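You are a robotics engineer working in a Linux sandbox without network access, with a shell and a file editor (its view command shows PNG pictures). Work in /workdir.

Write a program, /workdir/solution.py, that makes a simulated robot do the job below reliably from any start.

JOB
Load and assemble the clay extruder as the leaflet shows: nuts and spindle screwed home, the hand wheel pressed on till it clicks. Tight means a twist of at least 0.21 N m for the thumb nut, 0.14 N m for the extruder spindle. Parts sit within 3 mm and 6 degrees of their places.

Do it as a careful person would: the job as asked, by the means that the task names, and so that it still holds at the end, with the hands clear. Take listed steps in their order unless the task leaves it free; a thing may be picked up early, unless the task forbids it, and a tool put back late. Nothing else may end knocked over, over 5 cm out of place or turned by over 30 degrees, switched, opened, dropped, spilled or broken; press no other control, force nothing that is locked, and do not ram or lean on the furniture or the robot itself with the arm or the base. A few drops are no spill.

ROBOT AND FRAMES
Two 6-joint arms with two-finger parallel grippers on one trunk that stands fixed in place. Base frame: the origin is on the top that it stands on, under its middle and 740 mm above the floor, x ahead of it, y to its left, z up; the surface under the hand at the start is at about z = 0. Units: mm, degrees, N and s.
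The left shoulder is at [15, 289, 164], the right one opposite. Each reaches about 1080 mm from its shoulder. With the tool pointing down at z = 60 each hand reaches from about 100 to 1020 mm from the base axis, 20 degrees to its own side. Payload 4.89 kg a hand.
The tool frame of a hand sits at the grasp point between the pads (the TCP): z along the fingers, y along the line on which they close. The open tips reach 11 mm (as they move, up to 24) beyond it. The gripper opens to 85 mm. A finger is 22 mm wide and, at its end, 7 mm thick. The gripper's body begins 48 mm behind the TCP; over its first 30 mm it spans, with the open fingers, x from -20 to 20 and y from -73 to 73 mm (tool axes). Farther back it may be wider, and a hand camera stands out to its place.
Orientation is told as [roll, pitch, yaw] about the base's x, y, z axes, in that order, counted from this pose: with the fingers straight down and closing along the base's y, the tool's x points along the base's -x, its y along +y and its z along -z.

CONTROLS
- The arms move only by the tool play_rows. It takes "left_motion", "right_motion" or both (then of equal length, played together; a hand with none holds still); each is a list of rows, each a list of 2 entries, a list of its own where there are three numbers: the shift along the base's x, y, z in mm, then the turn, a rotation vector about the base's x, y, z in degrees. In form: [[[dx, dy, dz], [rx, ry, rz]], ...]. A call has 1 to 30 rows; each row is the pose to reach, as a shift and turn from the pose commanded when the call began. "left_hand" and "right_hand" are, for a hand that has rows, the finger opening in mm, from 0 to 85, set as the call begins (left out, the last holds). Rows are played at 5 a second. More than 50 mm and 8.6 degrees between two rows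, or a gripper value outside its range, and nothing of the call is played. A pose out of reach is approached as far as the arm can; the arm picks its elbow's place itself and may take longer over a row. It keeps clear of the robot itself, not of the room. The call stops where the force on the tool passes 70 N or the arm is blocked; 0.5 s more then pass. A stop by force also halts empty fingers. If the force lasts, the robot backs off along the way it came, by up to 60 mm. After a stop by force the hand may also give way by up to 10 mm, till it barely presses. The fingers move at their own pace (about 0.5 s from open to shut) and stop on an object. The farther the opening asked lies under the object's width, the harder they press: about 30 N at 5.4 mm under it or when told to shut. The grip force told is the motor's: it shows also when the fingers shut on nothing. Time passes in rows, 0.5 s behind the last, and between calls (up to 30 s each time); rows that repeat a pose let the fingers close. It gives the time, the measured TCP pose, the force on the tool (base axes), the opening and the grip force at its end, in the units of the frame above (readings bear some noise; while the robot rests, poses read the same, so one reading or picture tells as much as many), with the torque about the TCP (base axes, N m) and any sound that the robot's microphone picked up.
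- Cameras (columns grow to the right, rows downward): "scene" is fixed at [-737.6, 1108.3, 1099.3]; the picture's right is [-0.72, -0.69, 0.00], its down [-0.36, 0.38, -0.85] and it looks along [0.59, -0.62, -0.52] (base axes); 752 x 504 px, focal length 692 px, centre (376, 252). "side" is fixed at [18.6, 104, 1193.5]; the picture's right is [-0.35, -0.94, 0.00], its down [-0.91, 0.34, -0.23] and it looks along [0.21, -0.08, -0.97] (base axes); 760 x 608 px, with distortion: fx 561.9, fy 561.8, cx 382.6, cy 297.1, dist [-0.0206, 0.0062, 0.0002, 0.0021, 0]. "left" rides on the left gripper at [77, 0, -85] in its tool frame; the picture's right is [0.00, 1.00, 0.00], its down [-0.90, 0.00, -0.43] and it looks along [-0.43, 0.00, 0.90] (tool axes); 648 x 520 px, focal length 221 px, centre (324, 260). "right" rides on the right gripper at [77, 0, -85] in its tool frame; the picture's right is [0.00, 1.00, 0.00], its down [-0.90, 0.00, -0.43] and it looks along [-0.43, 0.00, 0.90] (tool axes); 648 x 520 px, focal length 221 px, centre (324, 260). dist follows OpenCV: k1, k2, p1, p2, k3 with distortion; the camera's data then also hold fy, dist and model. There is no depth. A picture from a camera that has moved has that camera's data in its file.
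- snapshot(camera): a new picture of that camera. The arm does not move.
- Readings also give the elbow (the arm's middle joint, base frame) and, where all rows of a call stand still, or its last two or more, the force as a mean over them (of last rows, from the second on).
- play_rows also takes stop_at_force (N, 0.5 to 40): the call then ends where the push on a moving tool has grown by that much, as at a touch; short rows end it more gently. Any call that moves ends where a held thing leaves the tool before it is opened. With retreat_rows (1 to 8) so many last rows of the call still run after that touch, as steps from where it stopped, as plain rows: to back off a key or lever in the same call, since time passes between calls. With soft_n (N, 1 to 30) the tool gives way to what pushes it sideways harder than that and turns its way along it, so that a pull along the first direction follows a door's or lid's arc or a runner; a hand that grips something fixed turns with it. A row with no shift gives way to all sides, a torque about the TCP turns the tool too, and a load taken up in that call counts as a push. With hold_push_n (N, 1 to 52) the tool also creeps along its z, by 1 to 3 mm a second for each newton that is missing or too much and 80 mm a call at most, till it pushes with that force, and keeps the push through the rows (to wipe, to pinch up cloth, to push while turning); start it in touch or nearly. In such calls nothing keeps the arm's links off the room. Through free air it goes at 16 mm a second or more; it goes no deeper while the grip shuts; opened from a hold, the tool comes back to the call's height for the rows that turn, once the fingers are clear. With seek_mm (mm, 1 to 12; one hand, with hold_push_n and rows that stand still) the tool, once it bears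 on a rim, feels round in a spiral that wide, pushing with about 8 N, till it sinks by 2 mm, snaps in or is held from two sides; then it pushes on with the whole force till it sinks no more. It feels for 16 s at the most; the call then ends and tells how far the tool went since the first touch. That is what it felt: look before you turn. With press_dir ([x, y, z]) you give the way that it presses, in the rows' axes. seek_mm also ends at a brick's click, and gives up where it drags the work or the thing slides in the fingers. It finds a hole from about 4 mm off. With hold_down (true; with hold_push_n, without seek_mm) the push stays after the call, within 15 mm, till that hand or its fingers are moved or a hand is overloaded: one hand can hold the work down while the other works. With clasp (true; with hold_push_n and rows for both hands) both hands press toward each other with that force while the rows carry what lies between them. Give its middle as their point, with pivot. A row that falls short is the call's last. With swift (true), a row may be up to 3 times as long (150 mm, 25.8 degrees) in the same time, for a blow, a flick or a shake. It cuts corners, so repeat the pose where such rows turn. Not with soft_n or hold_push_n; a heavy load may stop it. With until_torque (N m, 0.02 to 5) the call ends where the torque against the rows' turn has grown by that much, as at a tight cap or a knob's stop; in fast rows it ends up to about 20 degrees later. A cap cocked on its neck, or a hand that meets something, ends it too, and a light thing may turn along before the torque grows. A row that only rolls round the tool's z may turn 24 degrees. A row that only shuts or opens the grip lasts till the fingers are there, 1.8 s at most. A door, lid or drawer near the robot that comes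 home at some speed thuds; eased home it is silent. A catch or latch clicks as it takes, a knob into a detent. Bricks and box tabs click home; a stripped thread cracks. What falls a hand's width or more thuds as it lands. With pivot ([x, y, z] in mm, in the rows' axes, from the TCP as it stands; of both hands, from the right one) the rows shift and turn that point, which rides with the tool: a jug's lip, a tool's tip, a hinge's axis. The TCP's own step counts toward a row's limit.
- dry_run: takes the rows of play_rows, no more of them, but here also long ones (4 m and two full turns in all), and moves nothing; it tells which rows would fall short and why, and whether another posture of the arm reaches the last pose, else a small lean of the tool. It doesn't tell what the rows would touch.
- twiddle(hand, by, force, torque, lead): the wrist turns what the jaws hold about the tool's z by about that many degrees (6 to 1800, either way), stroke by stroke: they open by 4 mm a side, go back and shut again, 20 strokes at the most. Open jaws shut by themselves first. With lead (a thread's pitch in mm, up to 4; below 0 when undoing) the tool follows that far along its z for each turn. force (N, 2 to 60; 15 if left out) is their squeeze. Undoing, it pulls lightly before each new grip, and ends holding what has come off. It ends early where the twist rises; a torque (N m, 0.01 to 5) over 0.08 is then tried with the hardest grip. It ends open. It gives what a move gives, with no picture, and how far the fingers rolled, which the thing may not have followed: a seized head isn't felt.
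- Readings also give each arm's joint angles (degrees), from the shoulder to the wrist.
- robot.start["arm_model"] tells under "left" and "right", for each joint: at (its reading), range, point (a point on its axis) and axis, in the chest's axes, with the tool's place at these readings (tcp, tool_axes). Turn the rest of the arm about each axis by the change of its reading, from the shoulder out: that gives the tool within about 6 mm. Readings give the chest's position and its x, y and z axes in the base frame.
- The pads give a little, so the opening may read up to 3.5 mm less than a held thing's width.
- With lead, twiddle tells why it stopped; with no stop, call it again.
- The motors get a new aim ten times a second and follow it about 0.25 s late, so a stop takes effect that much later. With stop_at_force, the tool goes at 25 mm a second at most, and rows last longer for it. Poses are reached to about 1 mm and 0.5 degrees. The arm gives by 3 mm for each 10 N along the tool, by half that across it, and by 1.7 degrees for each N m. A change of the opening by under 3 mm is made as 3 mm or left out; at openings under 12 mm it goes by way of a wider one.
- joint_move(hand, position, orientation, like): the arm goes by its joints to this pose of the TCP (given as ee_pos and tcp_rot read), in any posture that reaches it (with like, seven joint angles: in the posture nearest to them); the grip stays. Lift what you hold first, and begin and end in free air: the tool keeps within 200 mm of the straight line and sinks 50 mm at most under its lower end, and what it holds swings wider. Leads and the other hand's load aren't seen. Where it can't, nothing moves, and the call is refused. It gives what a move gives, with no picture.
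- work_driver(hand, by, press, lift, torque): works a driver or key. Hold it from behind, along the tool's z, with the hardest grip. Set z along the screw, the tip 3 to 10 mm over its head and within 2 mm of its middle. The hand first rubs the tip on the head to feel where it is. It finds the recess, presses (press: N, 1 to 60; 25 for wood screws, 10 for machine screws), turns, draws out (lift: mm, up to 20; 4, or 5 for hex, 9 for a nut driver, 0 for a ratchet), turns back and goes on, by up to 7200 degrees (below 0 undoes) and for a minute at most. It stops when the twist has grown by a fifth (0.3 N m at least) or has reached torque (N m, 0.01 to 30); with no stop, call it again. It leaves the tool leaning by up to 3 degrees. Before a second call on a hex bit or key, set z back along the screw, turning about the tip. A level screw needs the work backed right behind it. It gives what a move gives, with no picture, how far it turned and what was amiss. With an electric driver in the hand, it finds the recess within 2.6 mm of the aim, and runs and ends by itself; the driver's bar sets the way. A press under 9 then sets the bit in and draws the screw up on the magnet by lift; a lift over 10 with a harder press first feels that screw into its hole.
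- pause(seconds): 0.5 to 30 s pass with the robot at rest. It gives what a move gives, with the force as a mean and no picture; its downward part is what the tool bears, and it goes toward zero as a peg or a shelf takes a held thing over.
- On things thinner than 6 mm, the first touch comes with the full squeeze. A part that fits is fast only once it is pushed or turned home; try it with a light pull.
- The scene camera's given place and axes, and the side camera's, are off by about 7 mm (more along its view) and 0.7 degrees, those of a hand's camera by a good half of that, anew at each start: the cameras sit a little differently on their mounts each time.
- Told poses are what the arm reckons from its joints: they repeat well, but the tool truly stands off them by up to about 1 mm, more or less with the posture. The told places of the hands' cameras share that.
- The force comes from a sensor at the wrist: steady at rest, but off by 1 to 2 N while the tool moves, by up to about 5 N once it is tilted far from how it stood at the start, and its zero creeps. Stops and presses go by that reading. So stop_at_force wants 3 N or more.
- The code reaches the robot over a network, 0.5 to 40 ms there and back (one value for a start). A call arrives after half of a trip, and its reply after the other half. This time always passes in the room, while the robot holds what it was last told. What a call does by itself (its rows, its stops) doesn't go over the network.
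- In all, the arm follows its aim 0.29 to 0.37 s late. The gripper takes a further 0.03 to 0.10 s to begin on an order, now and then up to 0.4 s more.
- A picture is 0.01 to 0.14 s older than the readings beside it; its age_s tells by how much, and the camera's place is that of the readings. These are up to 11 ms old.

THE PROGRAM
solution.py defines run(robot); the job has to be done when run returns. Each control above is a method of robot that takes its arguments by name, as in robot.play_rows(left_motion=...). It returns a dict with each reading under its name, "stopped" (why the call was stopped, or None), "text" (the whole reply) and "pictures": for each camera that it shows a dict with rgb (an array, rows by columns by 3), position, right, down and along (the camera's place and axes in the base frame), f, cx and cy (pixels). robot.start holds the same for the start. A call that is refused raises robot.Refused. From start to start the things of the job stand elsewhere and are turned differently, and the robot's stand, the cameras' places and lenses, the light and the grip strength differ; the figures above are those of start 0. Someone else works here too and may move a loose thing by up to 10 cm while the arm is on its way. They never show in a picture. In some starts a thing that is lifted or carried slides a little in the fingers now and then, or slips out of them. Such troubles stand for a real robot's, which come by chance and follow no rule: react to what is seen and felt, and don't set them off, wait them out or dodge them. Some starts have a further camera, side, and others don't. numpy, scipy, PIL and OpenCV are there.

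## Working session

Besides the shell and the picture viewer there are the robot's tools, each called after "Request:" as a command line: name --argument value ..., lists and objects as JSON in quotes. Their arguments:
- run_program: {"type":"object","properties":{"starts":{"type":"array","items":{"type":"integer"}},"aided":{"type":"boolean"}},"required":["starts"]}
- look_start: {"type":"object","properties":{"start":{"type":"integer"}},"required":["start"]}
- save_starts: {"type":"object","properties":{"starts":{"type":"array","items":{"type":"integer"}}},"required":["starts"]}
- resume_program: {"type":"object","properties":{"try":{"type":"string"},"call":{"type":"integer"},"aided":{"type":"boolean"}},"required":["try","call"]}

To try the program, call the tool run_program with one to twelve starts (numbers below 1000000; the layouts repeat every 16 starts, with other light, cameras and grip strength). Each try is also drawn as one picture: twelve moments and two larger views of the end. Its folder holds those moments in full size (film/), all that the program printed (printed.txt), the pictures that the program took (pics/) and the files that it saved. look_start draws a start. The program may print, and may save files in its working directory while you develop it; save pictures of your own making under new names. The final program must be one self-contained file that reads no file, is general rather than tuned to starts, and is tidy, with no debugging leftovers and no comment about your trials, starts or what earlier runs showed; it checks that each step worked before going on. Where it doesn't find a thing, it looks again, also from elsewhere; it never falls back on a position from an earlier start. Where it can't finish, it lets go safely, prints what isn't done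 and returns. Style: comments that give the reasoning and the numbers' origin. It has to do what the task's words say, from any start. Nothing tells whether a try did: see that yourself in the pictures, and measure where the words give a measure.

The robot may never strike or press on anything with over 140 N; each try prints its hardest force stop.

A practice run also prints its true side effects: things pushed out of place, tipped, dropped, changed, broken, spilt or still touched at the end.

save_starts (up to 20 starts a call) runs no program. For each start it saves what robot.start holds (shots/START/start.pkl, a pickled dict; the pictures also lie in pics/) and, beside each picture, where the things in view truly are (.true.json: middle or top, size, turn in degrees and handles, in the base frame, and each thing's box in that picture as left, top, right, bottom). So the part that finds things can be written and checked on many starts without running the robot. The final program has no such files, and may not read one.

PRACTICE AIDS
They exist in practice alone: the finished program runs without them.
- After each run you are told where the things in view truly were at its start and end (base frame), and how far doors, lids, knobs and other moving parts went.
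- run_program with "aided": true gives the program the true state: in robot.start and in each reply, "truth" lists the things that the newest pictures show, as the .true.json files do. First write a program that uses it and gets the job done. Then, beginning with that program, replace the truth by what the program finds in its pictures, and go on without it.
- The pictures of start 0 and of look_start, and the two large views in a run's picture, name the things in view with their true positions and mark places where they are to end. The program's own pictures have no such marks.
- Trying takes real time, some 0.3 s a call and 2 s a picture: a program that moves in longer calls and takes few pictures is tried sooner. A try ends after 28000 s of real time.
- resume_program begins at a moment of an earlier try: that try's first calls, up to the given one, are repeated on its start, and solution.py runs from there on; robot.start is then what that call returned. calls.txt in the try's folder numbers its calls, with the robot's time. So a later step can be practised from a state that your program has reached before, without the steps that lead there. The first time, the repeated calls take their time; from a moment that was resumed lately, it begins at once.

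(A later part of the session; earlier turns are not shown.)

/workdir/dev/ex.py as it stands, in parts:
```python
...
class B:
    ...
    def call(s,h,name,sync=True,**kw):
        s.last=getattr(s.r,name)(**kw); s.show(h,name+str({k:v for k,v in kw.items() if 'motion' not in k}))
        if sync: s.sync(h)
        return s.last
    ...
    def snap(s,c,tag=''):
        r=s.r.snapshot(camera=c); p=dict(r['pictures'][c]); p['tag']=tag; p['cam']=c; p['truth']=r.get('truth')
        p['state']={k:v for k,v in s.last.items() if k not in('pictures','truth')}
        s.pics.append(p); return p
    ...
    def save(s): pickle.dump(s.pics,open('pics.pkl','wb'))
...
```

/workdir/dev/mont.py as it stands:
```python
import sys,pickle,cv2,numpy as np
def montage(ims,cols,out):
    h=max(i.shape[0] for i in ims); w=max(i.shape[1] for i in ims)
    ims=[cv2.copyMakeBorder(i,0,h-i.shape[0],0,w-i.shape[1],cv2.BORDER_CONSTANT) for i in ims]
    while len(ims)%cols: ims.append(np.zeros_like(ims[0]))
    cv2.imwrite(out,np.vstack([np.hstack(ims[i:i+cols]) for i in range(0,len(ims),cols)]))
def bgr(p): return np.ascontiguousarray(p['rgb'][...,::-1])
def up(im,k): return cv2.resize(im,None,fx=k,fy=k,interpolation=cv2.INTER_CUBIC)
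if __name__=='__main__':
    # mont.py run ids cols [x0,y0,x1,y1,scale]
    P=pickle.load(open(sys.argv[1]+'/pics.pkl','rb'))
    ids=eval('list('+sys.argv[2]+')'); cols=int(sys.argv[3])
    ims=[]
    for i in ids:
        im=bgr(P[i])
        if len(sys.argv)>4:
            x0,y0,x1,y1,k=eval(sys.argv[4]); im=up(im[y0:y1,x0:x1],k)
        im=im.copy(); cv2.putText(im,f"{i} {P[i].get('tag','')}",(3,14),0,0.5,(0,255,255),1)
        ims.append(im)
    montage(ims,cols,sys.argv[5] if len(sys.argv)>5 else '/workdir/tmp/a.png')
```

Request:
run_program --starts '[0]' --aided true

```text
start 0: the program ran to its end; ended at 142 s after 121 calls; force stops 0; side effects: press nut is still touched; picture: runs/006_start0/film.png
truly, at the start (base frame, mm): star die middle [95.0, 28.0, 6.0], turned 18.0 degrees; extruder barrel middle [429.0, 5.0, 37.0], turned -76.0 degrees; pink clay billet middle [293.0, 327.0, 11.0], turned -26.0 degrees; yellow clay billet middle [316.0, 74.0, 11.0], turned 41.0 degrees; extruder piston middle [339.0, -209.0, 10.0], turned 179.0 degrees; extruder yoke middle [496.0, -122.0, 5.0], turned 176.0 degrees; thumb nut middle [235.0, -247.0, 8.0], turned -174.0 degrees; thumb nut middle [402.0, -520.0, 8.0], turned 71.0 degrees; extruder spindle middle [154.0, -136.0, 11.0], turned 167.0 degrees; hand wheel middle [401.0, -296.0, 10.0], turned 28.0 degrees; leaflet middle [603.0, 189.0, 133.0], turned -97.0 degrees; spindle rest middle [295.0, -420.0, 12.0], turned -90.0 degrees; blue clay billet middle [335.0, 240.0, 11.0], turned -90.0 degrees
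truly, at the end (base frame, mm): star die middle [316.0, -85.0, 69.0], turned -30.0 degrees; extruder barrel middle [316.0, -86.0, 103.0], turned 11.0 degrees; pink clay billet middle [316.0, -86.0, 86.0], turned -126.0 degrees; yellow clay billet middle [315.0, -85.0, 108.0], turned 38.0 degrees; extruder piston middle [315.0, -86.0, 129.0], turned 176.0 degrees; extruder yoke middle [315.0, -85.0, 145.0], turned -89.0 degrees; thumb nut middle [315.0, -135.0, 166.0], turned -173.0 degrees; thumb nut middle [402.0, -520.0, 8.0], turned 71.0 degrees; extruder spindle middle [154.0, -136.0, 11.0], turned 167.0 degrees; hand wheel middle [401.0, -296.0, 10.0], turned 28.0 degrees; blue clay billet middle [335.0, 240.0, 11.0], turned -90.0 degrees; spindle rest middle [295.0, -420.0, 12.0], turned -90.0 degrees; ribbon die middle [235.0, 135.0, 6.0], turned -90.0 degrees; leaflet middle [603.0, 189.0, 133.0], turned -97.0 degrees
85.8, 259.8] [-0.2, 0.0, 90.0] F [0.0, 0.3, -0.9] T [-0.04, 0.02, -0.01] op 30.0 29.5  
go [315.5, -85.5, 201.7] r t 123.4 [315.3, -86.4, 201.3] [-0.2, 0.0, 89.9] F [0.0, -0.2, -0.8] T [0.01, 0.01, -0.02] op 30.0 29.5  
go [315.5, -85.5, 163.7]{'stop_at_force': 5} r t 125.3 [315.4, -85.9, 192.7] [-0.2, 0.0, 90.0] F [-0.8, 1.2, -1.8] T [-0.05, 0.0, 0.02] op 30.0 29.0 stopped in row 7 (right hand): the force on the tool changed by as much as was asked; the commanded pose now lies on the row's line, as far along as t 
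expected 166.74292907490764 [315.4, -85.9, 192.7]
go [315.4, -85.9, 192.7] r t 126.9 [315.5, -85.9, 193.5] [-0.2, 0.0, 90.0] F [-0.3, 0.0, -0.6] T [-0.02, -0.04, -0.02] op 40.7 0.1  
go [315.5, -85.5, 260.0] r t 128.1 [314.9, -86.0, 260.6] [-0.2, 0.0, 89.9] F [0.3, -0.3, 0.1] T [0.03, 0.07, -0.01] op 40.7 0.1  
[('star die', [316.0, -85.0, 69.0], -30.0, 0), ('extruder barrel', [316.0, -86.0, 103.0], 11.0, 0), ('pink clay billet', [316.0, -86.0, 86.0], -126.0, 0), ('yellow clay billet', [315.0, -85.0, 108.0], 38.0, 0), ('extruder piston', [315.0, -86.0, 129.0], 176.0, 0), ('extruder yoke', [315.0, -85.0, 145.0], -89.0, 0)]
go [315.5, -85.5, 260.0] r t 128.9 [314.9, -86.0, 260.4] [-0.2, 0.0, 89.9] F [0.0, -0.1, 0.1] T [0.01, 0.02, -0.02] op 40.7 0.1  
go [235.0, -247.0, 260.0] r t 130.7 [234.6, -247.4, 260.6] [0.3, 0.0, 90.0] F [0.3, 0.2, -0.1] T [-0.04, 0.08, -0.01] op 48.8 0.0  
go [235.0, -247.0, 74.9] r t 132.5 [234.7, -247.4, 75.5] [0.4, 0.1, 90.0] F [0.0, 0.7, -0.4] T [-0.1, 0.02, 0.0] op 48.8 0.0  
go [235.0, -247.0, 29.9] r t 133.9 [235.4, -247.1, 31.6] [0.3, 0.1, 90.0] F [0.1, 0.0, -0.5] T [-0.01, 0.03, 0.0] op 48.8 0.0  
go [235.0, -247.0, 29.9] r t 135.5 [235.4, -247.2, 31.7] [0.3, 0.1, 90.0] F [-0.2, 0.0, 0.0] T [0.0, 0.01, -0.01] op 27.8 29.1  
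go [235.0, -247.0, 260.0] r t 137.3 [234.7, -247.0, 261.3] [0.4, 0.1, 90.0] F [-0.1, 0.0, -0.5] T [-0.01, 0.0, -0.02] op 27.8 28.6  
go [315.5, -135.5, 230.0] r t 138.9 [315.4, -135.5, 231.0] [0.3, 0.1, 90.0] F [-0.4, 0.2, -0.7] T [-0.04, -0.05, -0.01] op 27.8 29.0  
go [315.5, -135.5, 203.4] r t 139.9 [315.5, -135.5, 204.8] [0.3, 0.1, 90.0] F [-0.4, -0.2, -0.6] T [0.03, -0.05, -0.01] op 27.8 28.8  
go [315.5, -135.5, 180.9]{'stop_at_force': 4} r t 142.4 [314.9, -135.5, 189.4] [0.3, 0.1, 90.0] F [0.0, 0.9, 0.1] T [-0.14, 0.06, 0.0] op 27.8 27.9 stopped in row 10 (right hand): the force on the tool changed by as much as was asked; the commanded pose now lies on the row's line, as far along as
```

```bash
cd /workdir; d=$(ls -d runs/* | tail -1); head -12 $d/printed.txt | cut -c1-330; python3 dev/mont.py $d "range(11)" 4 "160,90,490,460,1.4"
```

```text
expected 91.27619390115149 [315.2, -85.3, 92.5]
[('star die', [315.0, -85.0, 69.0], -31.0, 0)]
expected 137.99099926351585 [316.0, -85.0, 141.8]
[('star die', [316.0, -85.0, 69.0], -30.0, 0), ('extruder barrel', [316.0, -86.0, 103.0], 11.0, 0)]
expected 165.4766323358608 [315.5, -85.8, 165.4]
[('star die', [316.0, -85.0, 69.0], -30.0, 0), ('extruder barrel', [316.0, -86.0, 103.0], 11.0, 0), ('pink clay billet', [316.0, -86.0, 86.0], -126.0, 0)]
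expected 165.4766323358608 [315.6, -85.8, 165.9]
[('star die', [316.0, -85.0, 69.0], -30.0, 0), ('extruder barrel', [316.0, -86.0, 103.0], 11.0, 0), ('pink clay billet', [316.0, -86.0, 86.0], -126.0, 0), ('yellow clay billet', [316.0, -85.0, 108.0], 39.0, 0)]
expected 165.2761939011515 [315.5, -86.5, 165.1]
[('star die', [316.0, -85.0, 69.0], -30.0, 0), ('extruder barrel', [316.0, -86.0, 103.0], 11.0, 0), ('pink clay billet', [316.0, -86.0, 86.0], -126.0, 0), ('yellow clay billet', [315.0, -85.0, 108.0], 38.0, 0), ('extruder piston', [315.0, -86.0, 129.0], 176.0, 0)]
go [315.5, -85.5, 260.0] r t 122.0 [315.6, -85.8, 259.8] [-0.2, 0.0, 90.0] F [0.0, 0.3, -0.9] T [-0.04, 0.02, -0.01] op 30.0 29.5  
go [315.5, -85.5, 201.7] r t 123.4 [315.3, -86.4, 201.3] [-0.2, 0.0, 89.9] F [0.0, -0.2, -0.8] T [0.01, 0.01, -0.02] op 30.0 29.5  
```

View /workdir/tmp/a.png

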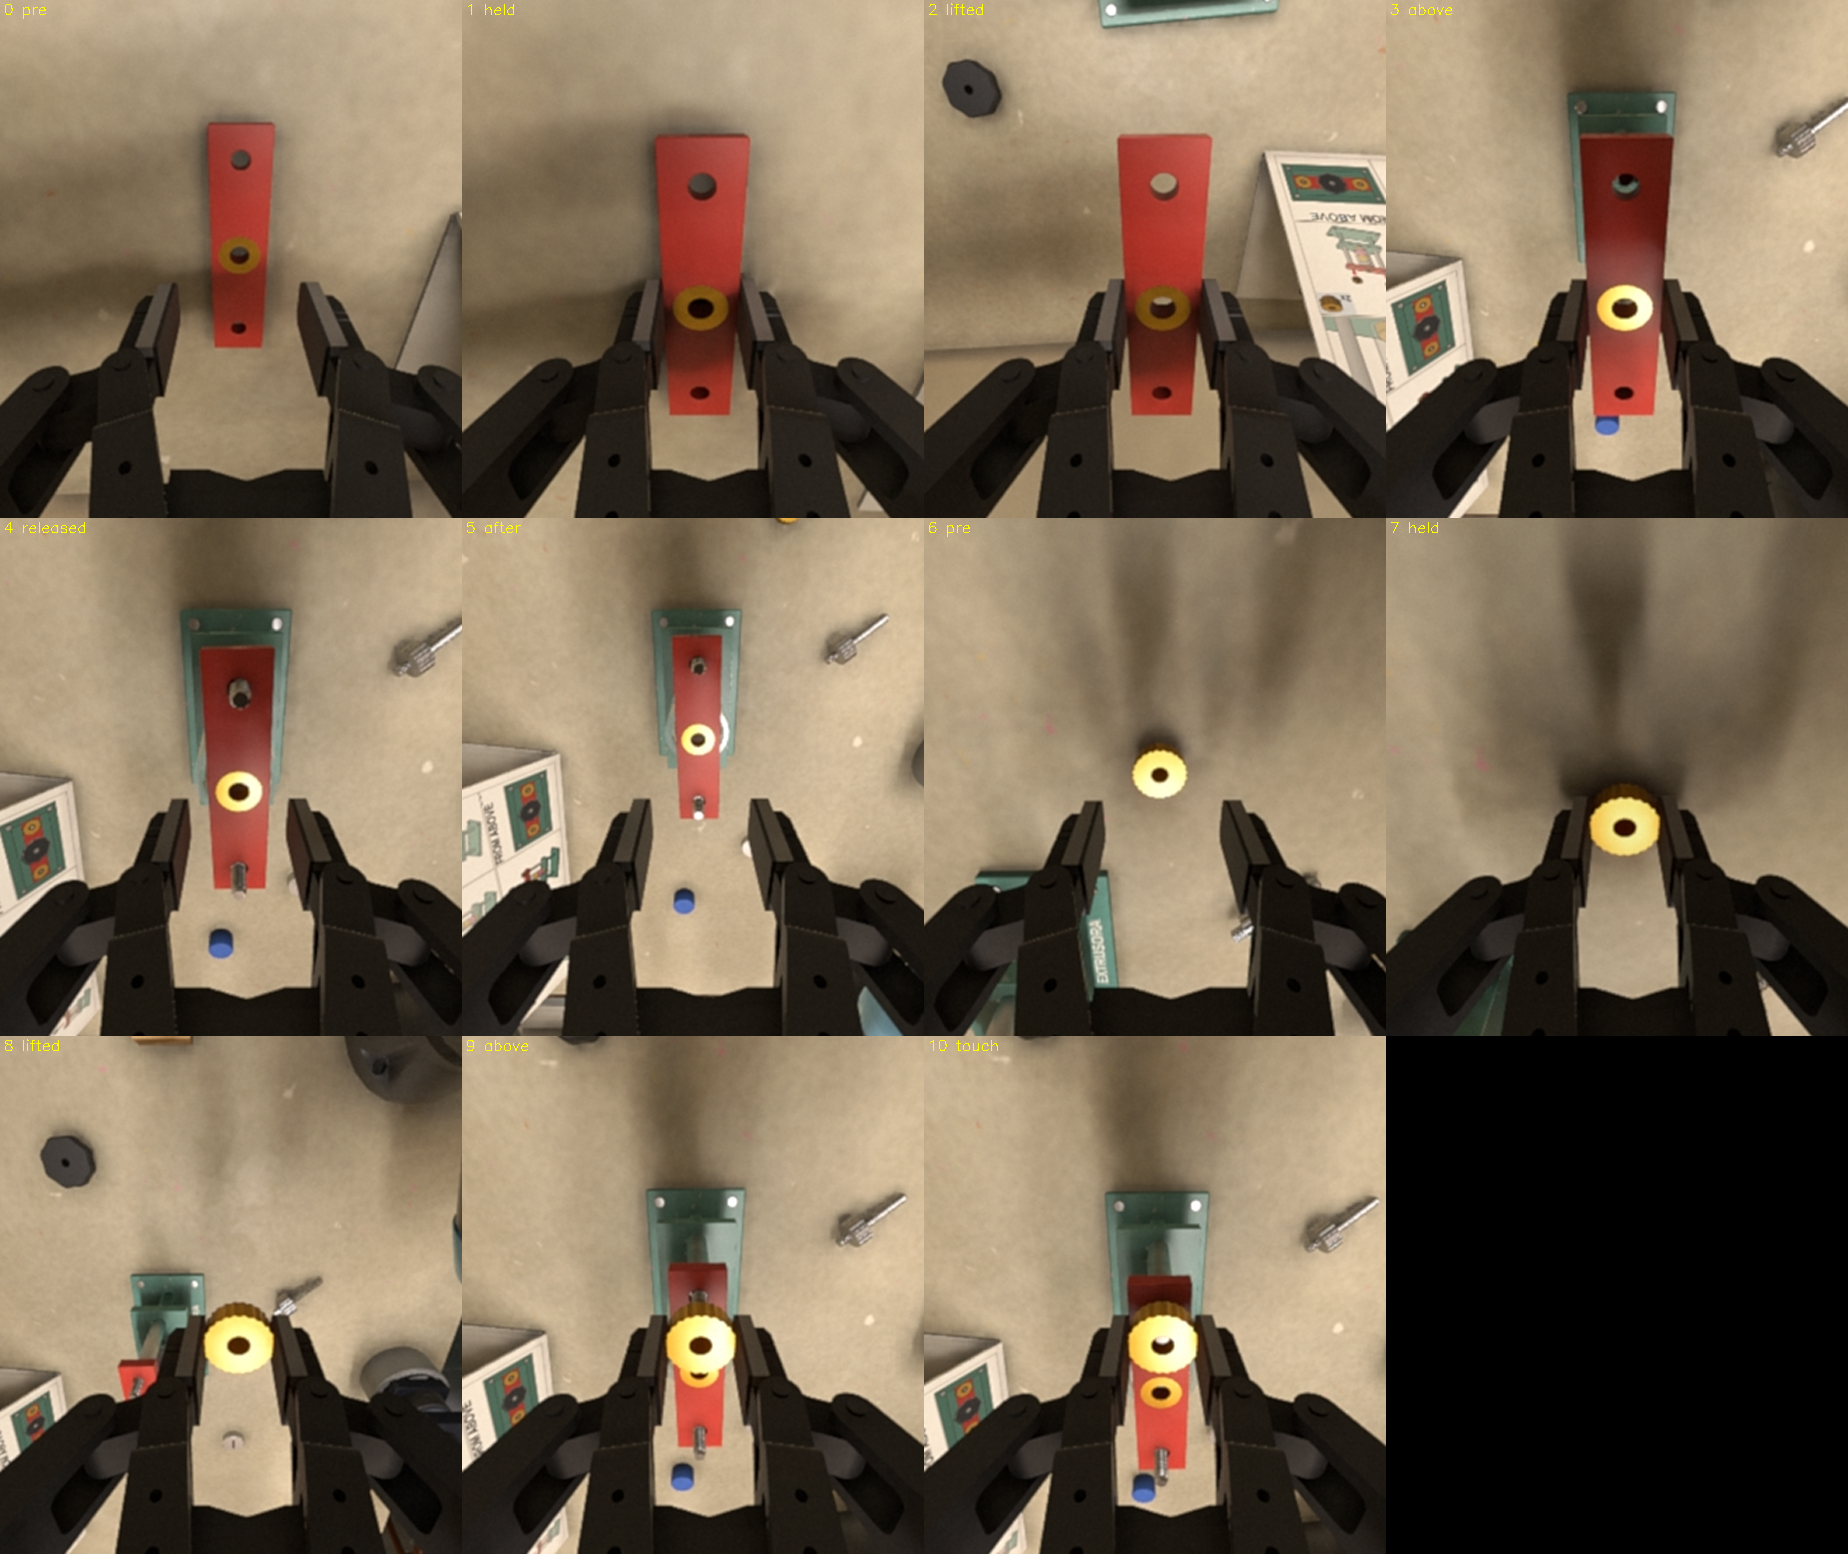

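```bash
cd /workdir; cat > solution.py <<'EOF'
import sys; sys.path.insert(0,'/workdir/dev')
from ex import *
def run(robot):
    b=B(robot); h='right'
    print(robot.start.keys())
    def nut(): print([ (t['name'],t['centre'],t['yaw'],t['tilt']) for t in b.snap(h,'nut')['truth'] if 'nut' in t['name'] and t['centre'][2]>100], [ {k:v for k,v in t.items() if k not in ('size','foot_top_z','box')} for t in b.pics[-1]['truth'] if len(t)>7])
    b.call(h,'twiddle',hand=h,by=360,force=15,torque=0.3,lead=1.5); nut()
    print(b.last['text'])
    for i in range(3):
        b.call(h,'twiddle',hand=h,by=720,force=15,torque=0.3,lead=2); nut()
    print(b.last['text'])
    b.save()
EOF
```

```text
(no output)
```

Request:
resume_program --try "runs/006_start0" --call 120 --aided true

```text
start 0: the program ran to its end; ended at 295 s after 8 calls; force stops 0; side effects: none; picture: runs/007_start0/film.png
truly, at the start (base frame, mm): star die middle [95.0, 28.0, 6.0], turned 18.0 degrees; extruder barrel middle [429.0, 5.0, 37.0], turned -76.0 degrees; pink clay billet middle [293.0, 327.0, 11.0], turned -26.0 degrees; yellow clay billet middle [316.0, 74.0, 11.0], turned 41.0 degrees; extruder piston middle [339.0, -209.0, 10.0], turned 179.0 degrees; extruder yoke middle [496.0, -122.0, 5.0], turned 176.0 degrees; thumb nut middle [235.0, -247.0, 8.0], turned -174.0 degrees; thumb nut middle [402.0, -520.0, 8.0], turned 71.0 degrees; extruder spindle middle [154.0, -136.0, 11.0], turned 167.0 degrees; hand wheel middle [401.0, -296.0, 10.0], turned 28.0 degrees; leaflet middle [603.0, 189.0, 133.0], turned -97.0 degrees; spindle rest middle [295.0, -420.0, 12.0], turned -90.0 degrees; blue clay billet middle [335.0, 240.0, 11.0], turned -90.0 degrees
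truly, at the end (base frame, mm): star die middle [316.0, -85.0, 69.0], turned -30.0 degrees; extruder barrel middle [316.0, -86.0, 103.0], turned 11.0 degrees; pink clay billet middle [316.0, -86.0, 86.0], turned -126.0 degrees; yellow clay billet middle [315.0, -85.0, 108.0], turned 38.0 degrees; extruder piston middle [315.0, -86.0, 129.0], turned 176.0 degrees; extruder yoke middle [315.0, -85.0, 145.0], turned -89.0 degrees; thumb nut middle [315.0, -135.0, 158.0], turned 170.0 degrees; thumb nut middle [402.0, -520.0, 8.0], turned 71.0 degrees; extruder spindle middle [154.0, -136.0, 11.0], turned 167.0 degrees; hand wheel middle [401.0, -296.0, 10.0], turned 28.0 degrees; blue clay billet middle [335.0, 240.0, 11.0], turned -90.0 degrees; ribbon die middle [235.0, 135.0, 6.0], turned -90.0 degrees; spindle rest middle [295.0, -420.0, 12.0], turned -90.0 degrees; leaflet middle [603.0, 189.0, 133.0], turned -97.0 degrees
315.0, -135.0, 164.0], -171.0, 0)] []
clock: 161.5
left_ee_pos: [330.3, 299.7, 299.8]
left_tcp_rot: [0.1, -0.2, -90.0]
left_ft_force: [-0.6, -0.3, -0.4]
left_mean force: [-0.53, -0.24, -0.52]
left_torque: [0.02, -0.08, -0.02]
left_opening: 41.4
left_finger_force: 0.1
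left_joint angles: [-3.1, -32.5, 0.0, 119.7, 87.3, 89.8, -93.1]
left_elbow: [-168.0, 401.1, 521.9]
right_ee_pos: [315.2, -135.2, 188.0]
right_tcp_rot: [-0.2, 0.3, -89.9]
right_ft_force: [0.0, 0.6, 0.0]
right_mean force: [-0.05, 0.65, -0.19]
right_torque: [-0.09, 0.01, -0.01]
right_opening: 41.4
right_finger_force: 0.1
right_joint angles: [27.4, -14.5, 0.0, 126.3, 111.7, 89.7, 117.3]
right_elbow: [-37.9, -463.0, 574.8]
chest position: [-0.1, -0.1, 164.1]
chest axes: [[1.0, 0.0, 0.0], [0.0, 1.0, 0.0], [0.0, 0.0, 1.0]]
fingers rolled: 360.0
strokes: 3
twiddle{'hand': 'right', 'by': 720, 'force': 15, 'torque': 0.3, 'lead': 2} r t 209.7 [315.0, -135.0, 185.0] [-0.1, 0.2, -90.2] F [0.0, -0.1, -0.2] T [0.02, 0.02, -0.01] op 41.4 0.0  {'fingers rolled': 720.0, 'strokes': 5}
[('thumb nut', [315.0, -135.0, 162.0], -169.0, 0)] []
twiddle{'hand': 'right', 'by': 720, 'force': 15, 'torque': 0.3, 'lead': 2} r t 258.8 [315.0, -134.8, 183.3] [0.2, 0.7, -90.4] F [-0.2, 0.1, -0.8] T [-0.03, 0.0, 0.0] op 41.4 0.0  {'fingers rolled': 720.0, 'strokes': 5}
[('thumb nut', [315.0, -135.0, 159.0], -169.0, 0)] []
twiddle{'hand': 'right', 'by': 720, 'force': 15, 'torque': 0.3, 'lead': 2} r t 294.8 [314.7, -134.9, 182.6] [0.5, 0.8, -70.4] F [-0.5, -0.1, 0.0] T [0.01, -0.05, 0.0] op 41.4 0.1 the twist at the wrist rose to the torque asked for 
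[('thumb nut', [315.0, -135.0, 158.0], 170.0, 0)] []
clock: 294.8
left_ee_pos: [330.3, 299.7, 299.8]
left_tcp_rot: [0.1, -0.2, -90.0]
left_ft_force: [-0.6, 0.0, -0.5]
left_mean force: [-0.56, -0.15, -0.55]
left_torque: [-0.02, -0.1, -0.03]
left_opening: 41.4
left_finger_force: 0.1
left_joint angles: [-3.1, -32.5, 0.0, 119.7, 87.3, 89.8, -93.1]
left_elbow: [-168.0, 401.1, 521.9]
right_ee_pos: [314.7, -134.9, 182.6]
right_tcp_rot: [0.5, 0.8, -70.4]
right_ft_force: [-0.5, -0.1, 0.0]
right_mean force: [-0.43, -0.12, 0.06]
right_torque: [0.01, -0.05, 0.0]
right_opening: 41.4
right_finger_force: 0.1
right_joint angles: [27.2, -14.6, 0.0, 127.3, 113.3, 89.3, 97.6]
right_elbow: [-38.0, -463.1, 575.0]
chest position: [-0.1, -0.1, 164.1]
chest axes: [[1.0, 0.0, 0.0], [0.0, 1.0, 0.0], [0.0, 0.0, 1.0]]
fingers rolled: 348.0
strokes: 4
stopped: the twist at the wrist rose to the torque asked for
```

```bash
cd /workdir; d=$(ls -d runs/* | tail -1); echo $d; cat $d/printed.txt | grep -v "^left_\|^chest\|elbow"| cut -c1-600; tail -8 $d/calls.txt
```

```text
runs/007_start0
twiddle{'hand': 'right', 'by': 360, 'force': 15, 'torque': 0.3, 'lead': 1.5} r t 161.5 [315.2, -135.2, 188.0] [-0.2, 0.3, -89.9] F [0.0, 0.6, 0.0] T [-0.09, 0.01, -0.01] op 41.4 0.1  {'fingers rolled': 360.0, 'strokes': 3}
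[('thumb nut', [315.0, -135.0, 164.0], -171.0, 0)] []
clock: 161.5
right_ee_pos: [315.2, -135.2, 188.0]
right_tcp_rot: [-0.2, 0.3, -89.9]
right_ft_force: [0.0, 0.6, 0.0]
right_mean force: [-0.05, 0.65, -0.19]
right_torque: [-0.09, 0.01, -0.01]
right_opening: 41.4
right_finger_force: 0.1
right_joint angles: [27.4, -14.5, 0.0, 126.3, 111.7, 89.7, 117.3]
fingers rolled: 360.0
strokes: 3
twiddle{'hand': 'right', 'by': 720, 'force': 15, 'torque': 0.3, 'lead': 2} r t 209.7 [315.0, -135.0, 185.0] [-0.1, 0.2, -90.2] F [0.0, -0.1, -0.2] T [0.02, 0.02, -0.01] op 41.4 0.0  {'fingers rolled': 720.0, 'strokes': 5}
[('thumb nut', [315.0, -135.0, 162.0], -169.0, 0)] []
twiddle{'hand': 'right', 'by': 720, 'force': 15, 'torque': 0.3, 'lead': 2} r t 258.8 [315.0, -134.8, 183.3] [0.2, 0.7, -90.4] F [-0.2, 0.1, -0.8] T [-0.03, 0.0, 0.0] op 41.4 0.0  {'fingers rolled': 720.0, 'strokes': 5}
[('thumb nut', [315.0, -135.0, 159.0], -169.0, 0)] []
twiddle{'hand': 'right', 'by': 720, 'force': 15, 'torque': 0.3, 'lead': 2} r t 294.8 [314.7, -134.9, 182.6] [0.5, 0.8, -70.4] F [-0.5, -0.1, 0.0] T [0.01, -0.05, 0.0] op 41.4 0.1 the twist at the wrist rose to the torque asked for 
[('thumb nut', [315.0, -135.0, 158.0], 170.0, 0)] []
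clock: 294.8
right_ee_pos: [314.7, -134.9, 182.6]
right_tcp_rot: [0.5, 0.8, -70.4]
right_ft_force: [-0.5, -0.1, 0.0]
right_mean force: [-0.43, -0.12, 0.06]
right_torque: [0.01, -0.05, 0.0]
right_opening: 41.4
right_finger_force: 0.1
right_joint angles: [27.2, -14.6, 0.0, 127.3, 113.3, 89.3, 97.6]
fingers rolled: 348.0
strokes: 4
stopped: the twist at the wrist rose to the torque asked for
121 161.5 s twiddle
122 161.5 s snapshot
123 209.7 s twiddle
124 209.7 s snapshot
125 258.8 s twiddle
126 258.8 s snapshot
127 294.8 s twiddle
128 294.8 s snapshot
```

```bash
cd /workdir; ls; ls dev runs; cat dev/ex.py; cat solution.py
```

```text
dev
pics
runs
shots
solution.py
start0
tmp
dev:
__pycache__
ba0.py
ba1.py
ex.py
mont.py

runs:
002_start0
003_start0
004_start0
005_start0
006_start0
007_start0
"""exploration helpers"""
import numpy as np, cv2, os, sys, pickle, re
from scipy.spatial.transform import Rotation as Rot
R0=np.diag([-1.,1,-1])
def ori(rpy): return Rot.from_euler('xyz',rpy,degrees=True).as_matrix()@R0
def rv(v): return Rot.from_rotvec(v,degrees=True).as_matrix()
class B:
    def __init__(s,robot):
        s.r=robot; s.last=robot.start; s.cmd={h:s.pose(h) for h in('left','right')}; s.pics=[]; s.n=150; s.quiet=False
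    def pose(s,h): return np.array(s.last[h+'_ee_pos'],float), ori(s.last[h+'_tcp_rot'])
    def sync(s,h): s.cmd[h]=s.pose(h)
    def show(s,h,tag=''):
        l=s.last
        if s.quiet: return
        std={'clock','chest position','chest axes','text','pictures','truth','stopped'}
        extra={k:v for k,v in l.items() if k not in std and not k.startswith(('left_','right_')) and 'joints allow' not in k}
        print(tag,h[0],'t',l['clock'],l[h+'_ee_pos'],l[h+'_tcp_rot'],'F',l[h+'_ft_force'],'T',l[h+'_torque'],'op',l[h+'_opening'],l[h+'_finger_force'],(l['stopped'] or '')[:s.n],str(extra)[:s.n*3] if extra and not l['stopped'] else '')
    def call(s,h,name,sync=True,**kw):
        s.last=getattr(s.r,name)(**kw); s.show(h,name+str({k:v for k,v in kw.items() if 'motion' not in k}))
        if sync: s.sync(h)
        return s.last
    def go(s,h,p=None,rpy=None,grip=None,step=40,turn=8,hold=0,**kw):
        p0,Ra=s.cmd[h]
        R=Ra if rpy is None else (ori(rpy) if np.shape(rpy)==(3,) else rpy)
        p=p0 if p is None else np.array(p,float)
        d=p-p0; v=Rot.from_matrix(R@Ra.T).as_rotvec(degrees=True)
        n=int(max(1,np.ceil(np.linalg.norm(d)/step),np.ceil(np.linalg.norm(v)/turn)))
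        n=min(n,30-hold)
        rows=[[list(d*i/n),list(v*i/n)] for i in range(1,n+1)]; rows+=[rows[-1]]*hold
        a={h+'_motion':rows}
        if grip is not None: a[h+'_hand']=grip
        s.last=s.r.play_rows(**a,**kw)
        s.cmd[h]=(p,R)
        if s.last['stopped'] or 'hold_push_n' in kw or 'soft_n' in kw: s.sync(h)
        s.show(h,'go '+str(np.round(p,1).tolist())+(str(kw) if kw else ''))
        return s.last
    def rel(s,h,d,**kw): return s.go(h,s.cmd[h][0]+np.array(d,float),**kw)
    def yaw(s,h,a):
        cur=s.last[h+'_tcp_rot'][2]
    def snap(s,c,tag=''):
        r=s.r.snapshot(camera=c); p=dict(r['pictures'][c]); p['tag']=tag; p['cam']=c; p['truth']=r.get('truth')
        p['state']={k:v for k,v in s.last.items() if k not in('pictures','truth')}
        s.pics.append(p); return p
    def truth(s,name):
        for src in [p['truth'] for p in s.pics[::-1]]+[s.r.start.get('truth')]:
            t=[t for t in src or [] if name in t['name']]
            if t: return t
    def save(s): pickle.dump(s.pics,open('pics.pkl','wb'))
def tip(w): return np.sqrt(57.5**2-(w/2-5.7)**2)-33
def azim(b,h): 
    q=b.last[h+'_joint angles']; return q[0] if h=='right' else -q[0]
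def curyaw(b,h):
    q=b.last[h+'_joint angles']; return q[0]-q[6] if h=='right' else q[6]-q[0]
def fly(b,h,p,yaw,grip=None,hold=1):
    y0=curyaw(b,h); p0=b.cmd[h][0]; n=int(np.ceil(abs(yaw-y0)/150+1e-3))
    for i in range(1,n+1):
        b.go(h,p0+(np.array(p)-p0)*i/n,[0,0,y0+(yaw-y0)*i/n],grip=grip,hold=hold)
def pick(b,h,xy,yaw,w,tipz,zf=260,squeeze=6):
    z=tipz+tip(w)
    b.go(h,[*b.cmd[h][0][:2],max(zf,b.cmd[h][0][2])])
    fly(b,h,[*xy,zf],yaw,grip=min(85,w+20))
    b.go(h,[*xy,z+45],hold=1); b.snap(h,'pre')
    b.go(h,[*xy,z],step=15,hold=1)
    b.go(h,grip=w-squeeze,hold=3); b.snap(h,'held')
    b.go(h,[*xy,zf]); b.snap(h,'lifted')

S=np.array([315.5,-85.5])
def near(p): print([ (t['name'],t['centre'],t['yaw'],t['tilt']) for t in p['truth'] if abs(t['centre'][0]-315)<70 and abs(t['centre'][1]+85)<70])
def put(b,h,yaw,w,tipz_on_part,bottom,rel_w,stop=True,off=(0,0),start=12):
    z=bottom+tipz_on_part+tip(w)
    fly(b,h,[*(S+off),260],yaw)
    b.go(h,[*(S+off),z+start],step=25,hold=1); b.snap(h,'above')
    b.go(h,[*(S+off),z-3*stop],step=2,stop_at_force=5)
    print('expected',z,b.last[h+'_ee_pos'])
    b.go(h,grip=rel_w,hold=3); b.snap(h,'released')
    b.go(h,[*(S+off),260],hold=1); near(b.snap(h,'after'))
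import sys; sys.path.insert(0,'/workdir/dev')
from ex import *
def run(robot):
    b=B(robot); h='right'
    print(robot.start.keys())
    def nut(): print([ (t['name'],t['centre'],t['yaw'],t['tilt']) for t in b.snap(h,'nut')['truth'] if 'nut' in t['name'] and t['centre'][2]>100], [ {k:v for k,v in t.items() if k not in ('size','foot_top_z','box')} for t in b.pics[-1]['truth'] if len(t)>7])
    b.call(h,'twiddle',hand=h,by=360,force=15,torque=0.3,lead=1.5); nut()
    print(b.last['text'])
    for i in range(3):
        b.call(h,'twiddle',hand=h,by=720,force=15,torque=0.3,lead=2); nut()
    print(b.last['text'])
    b.save()
```

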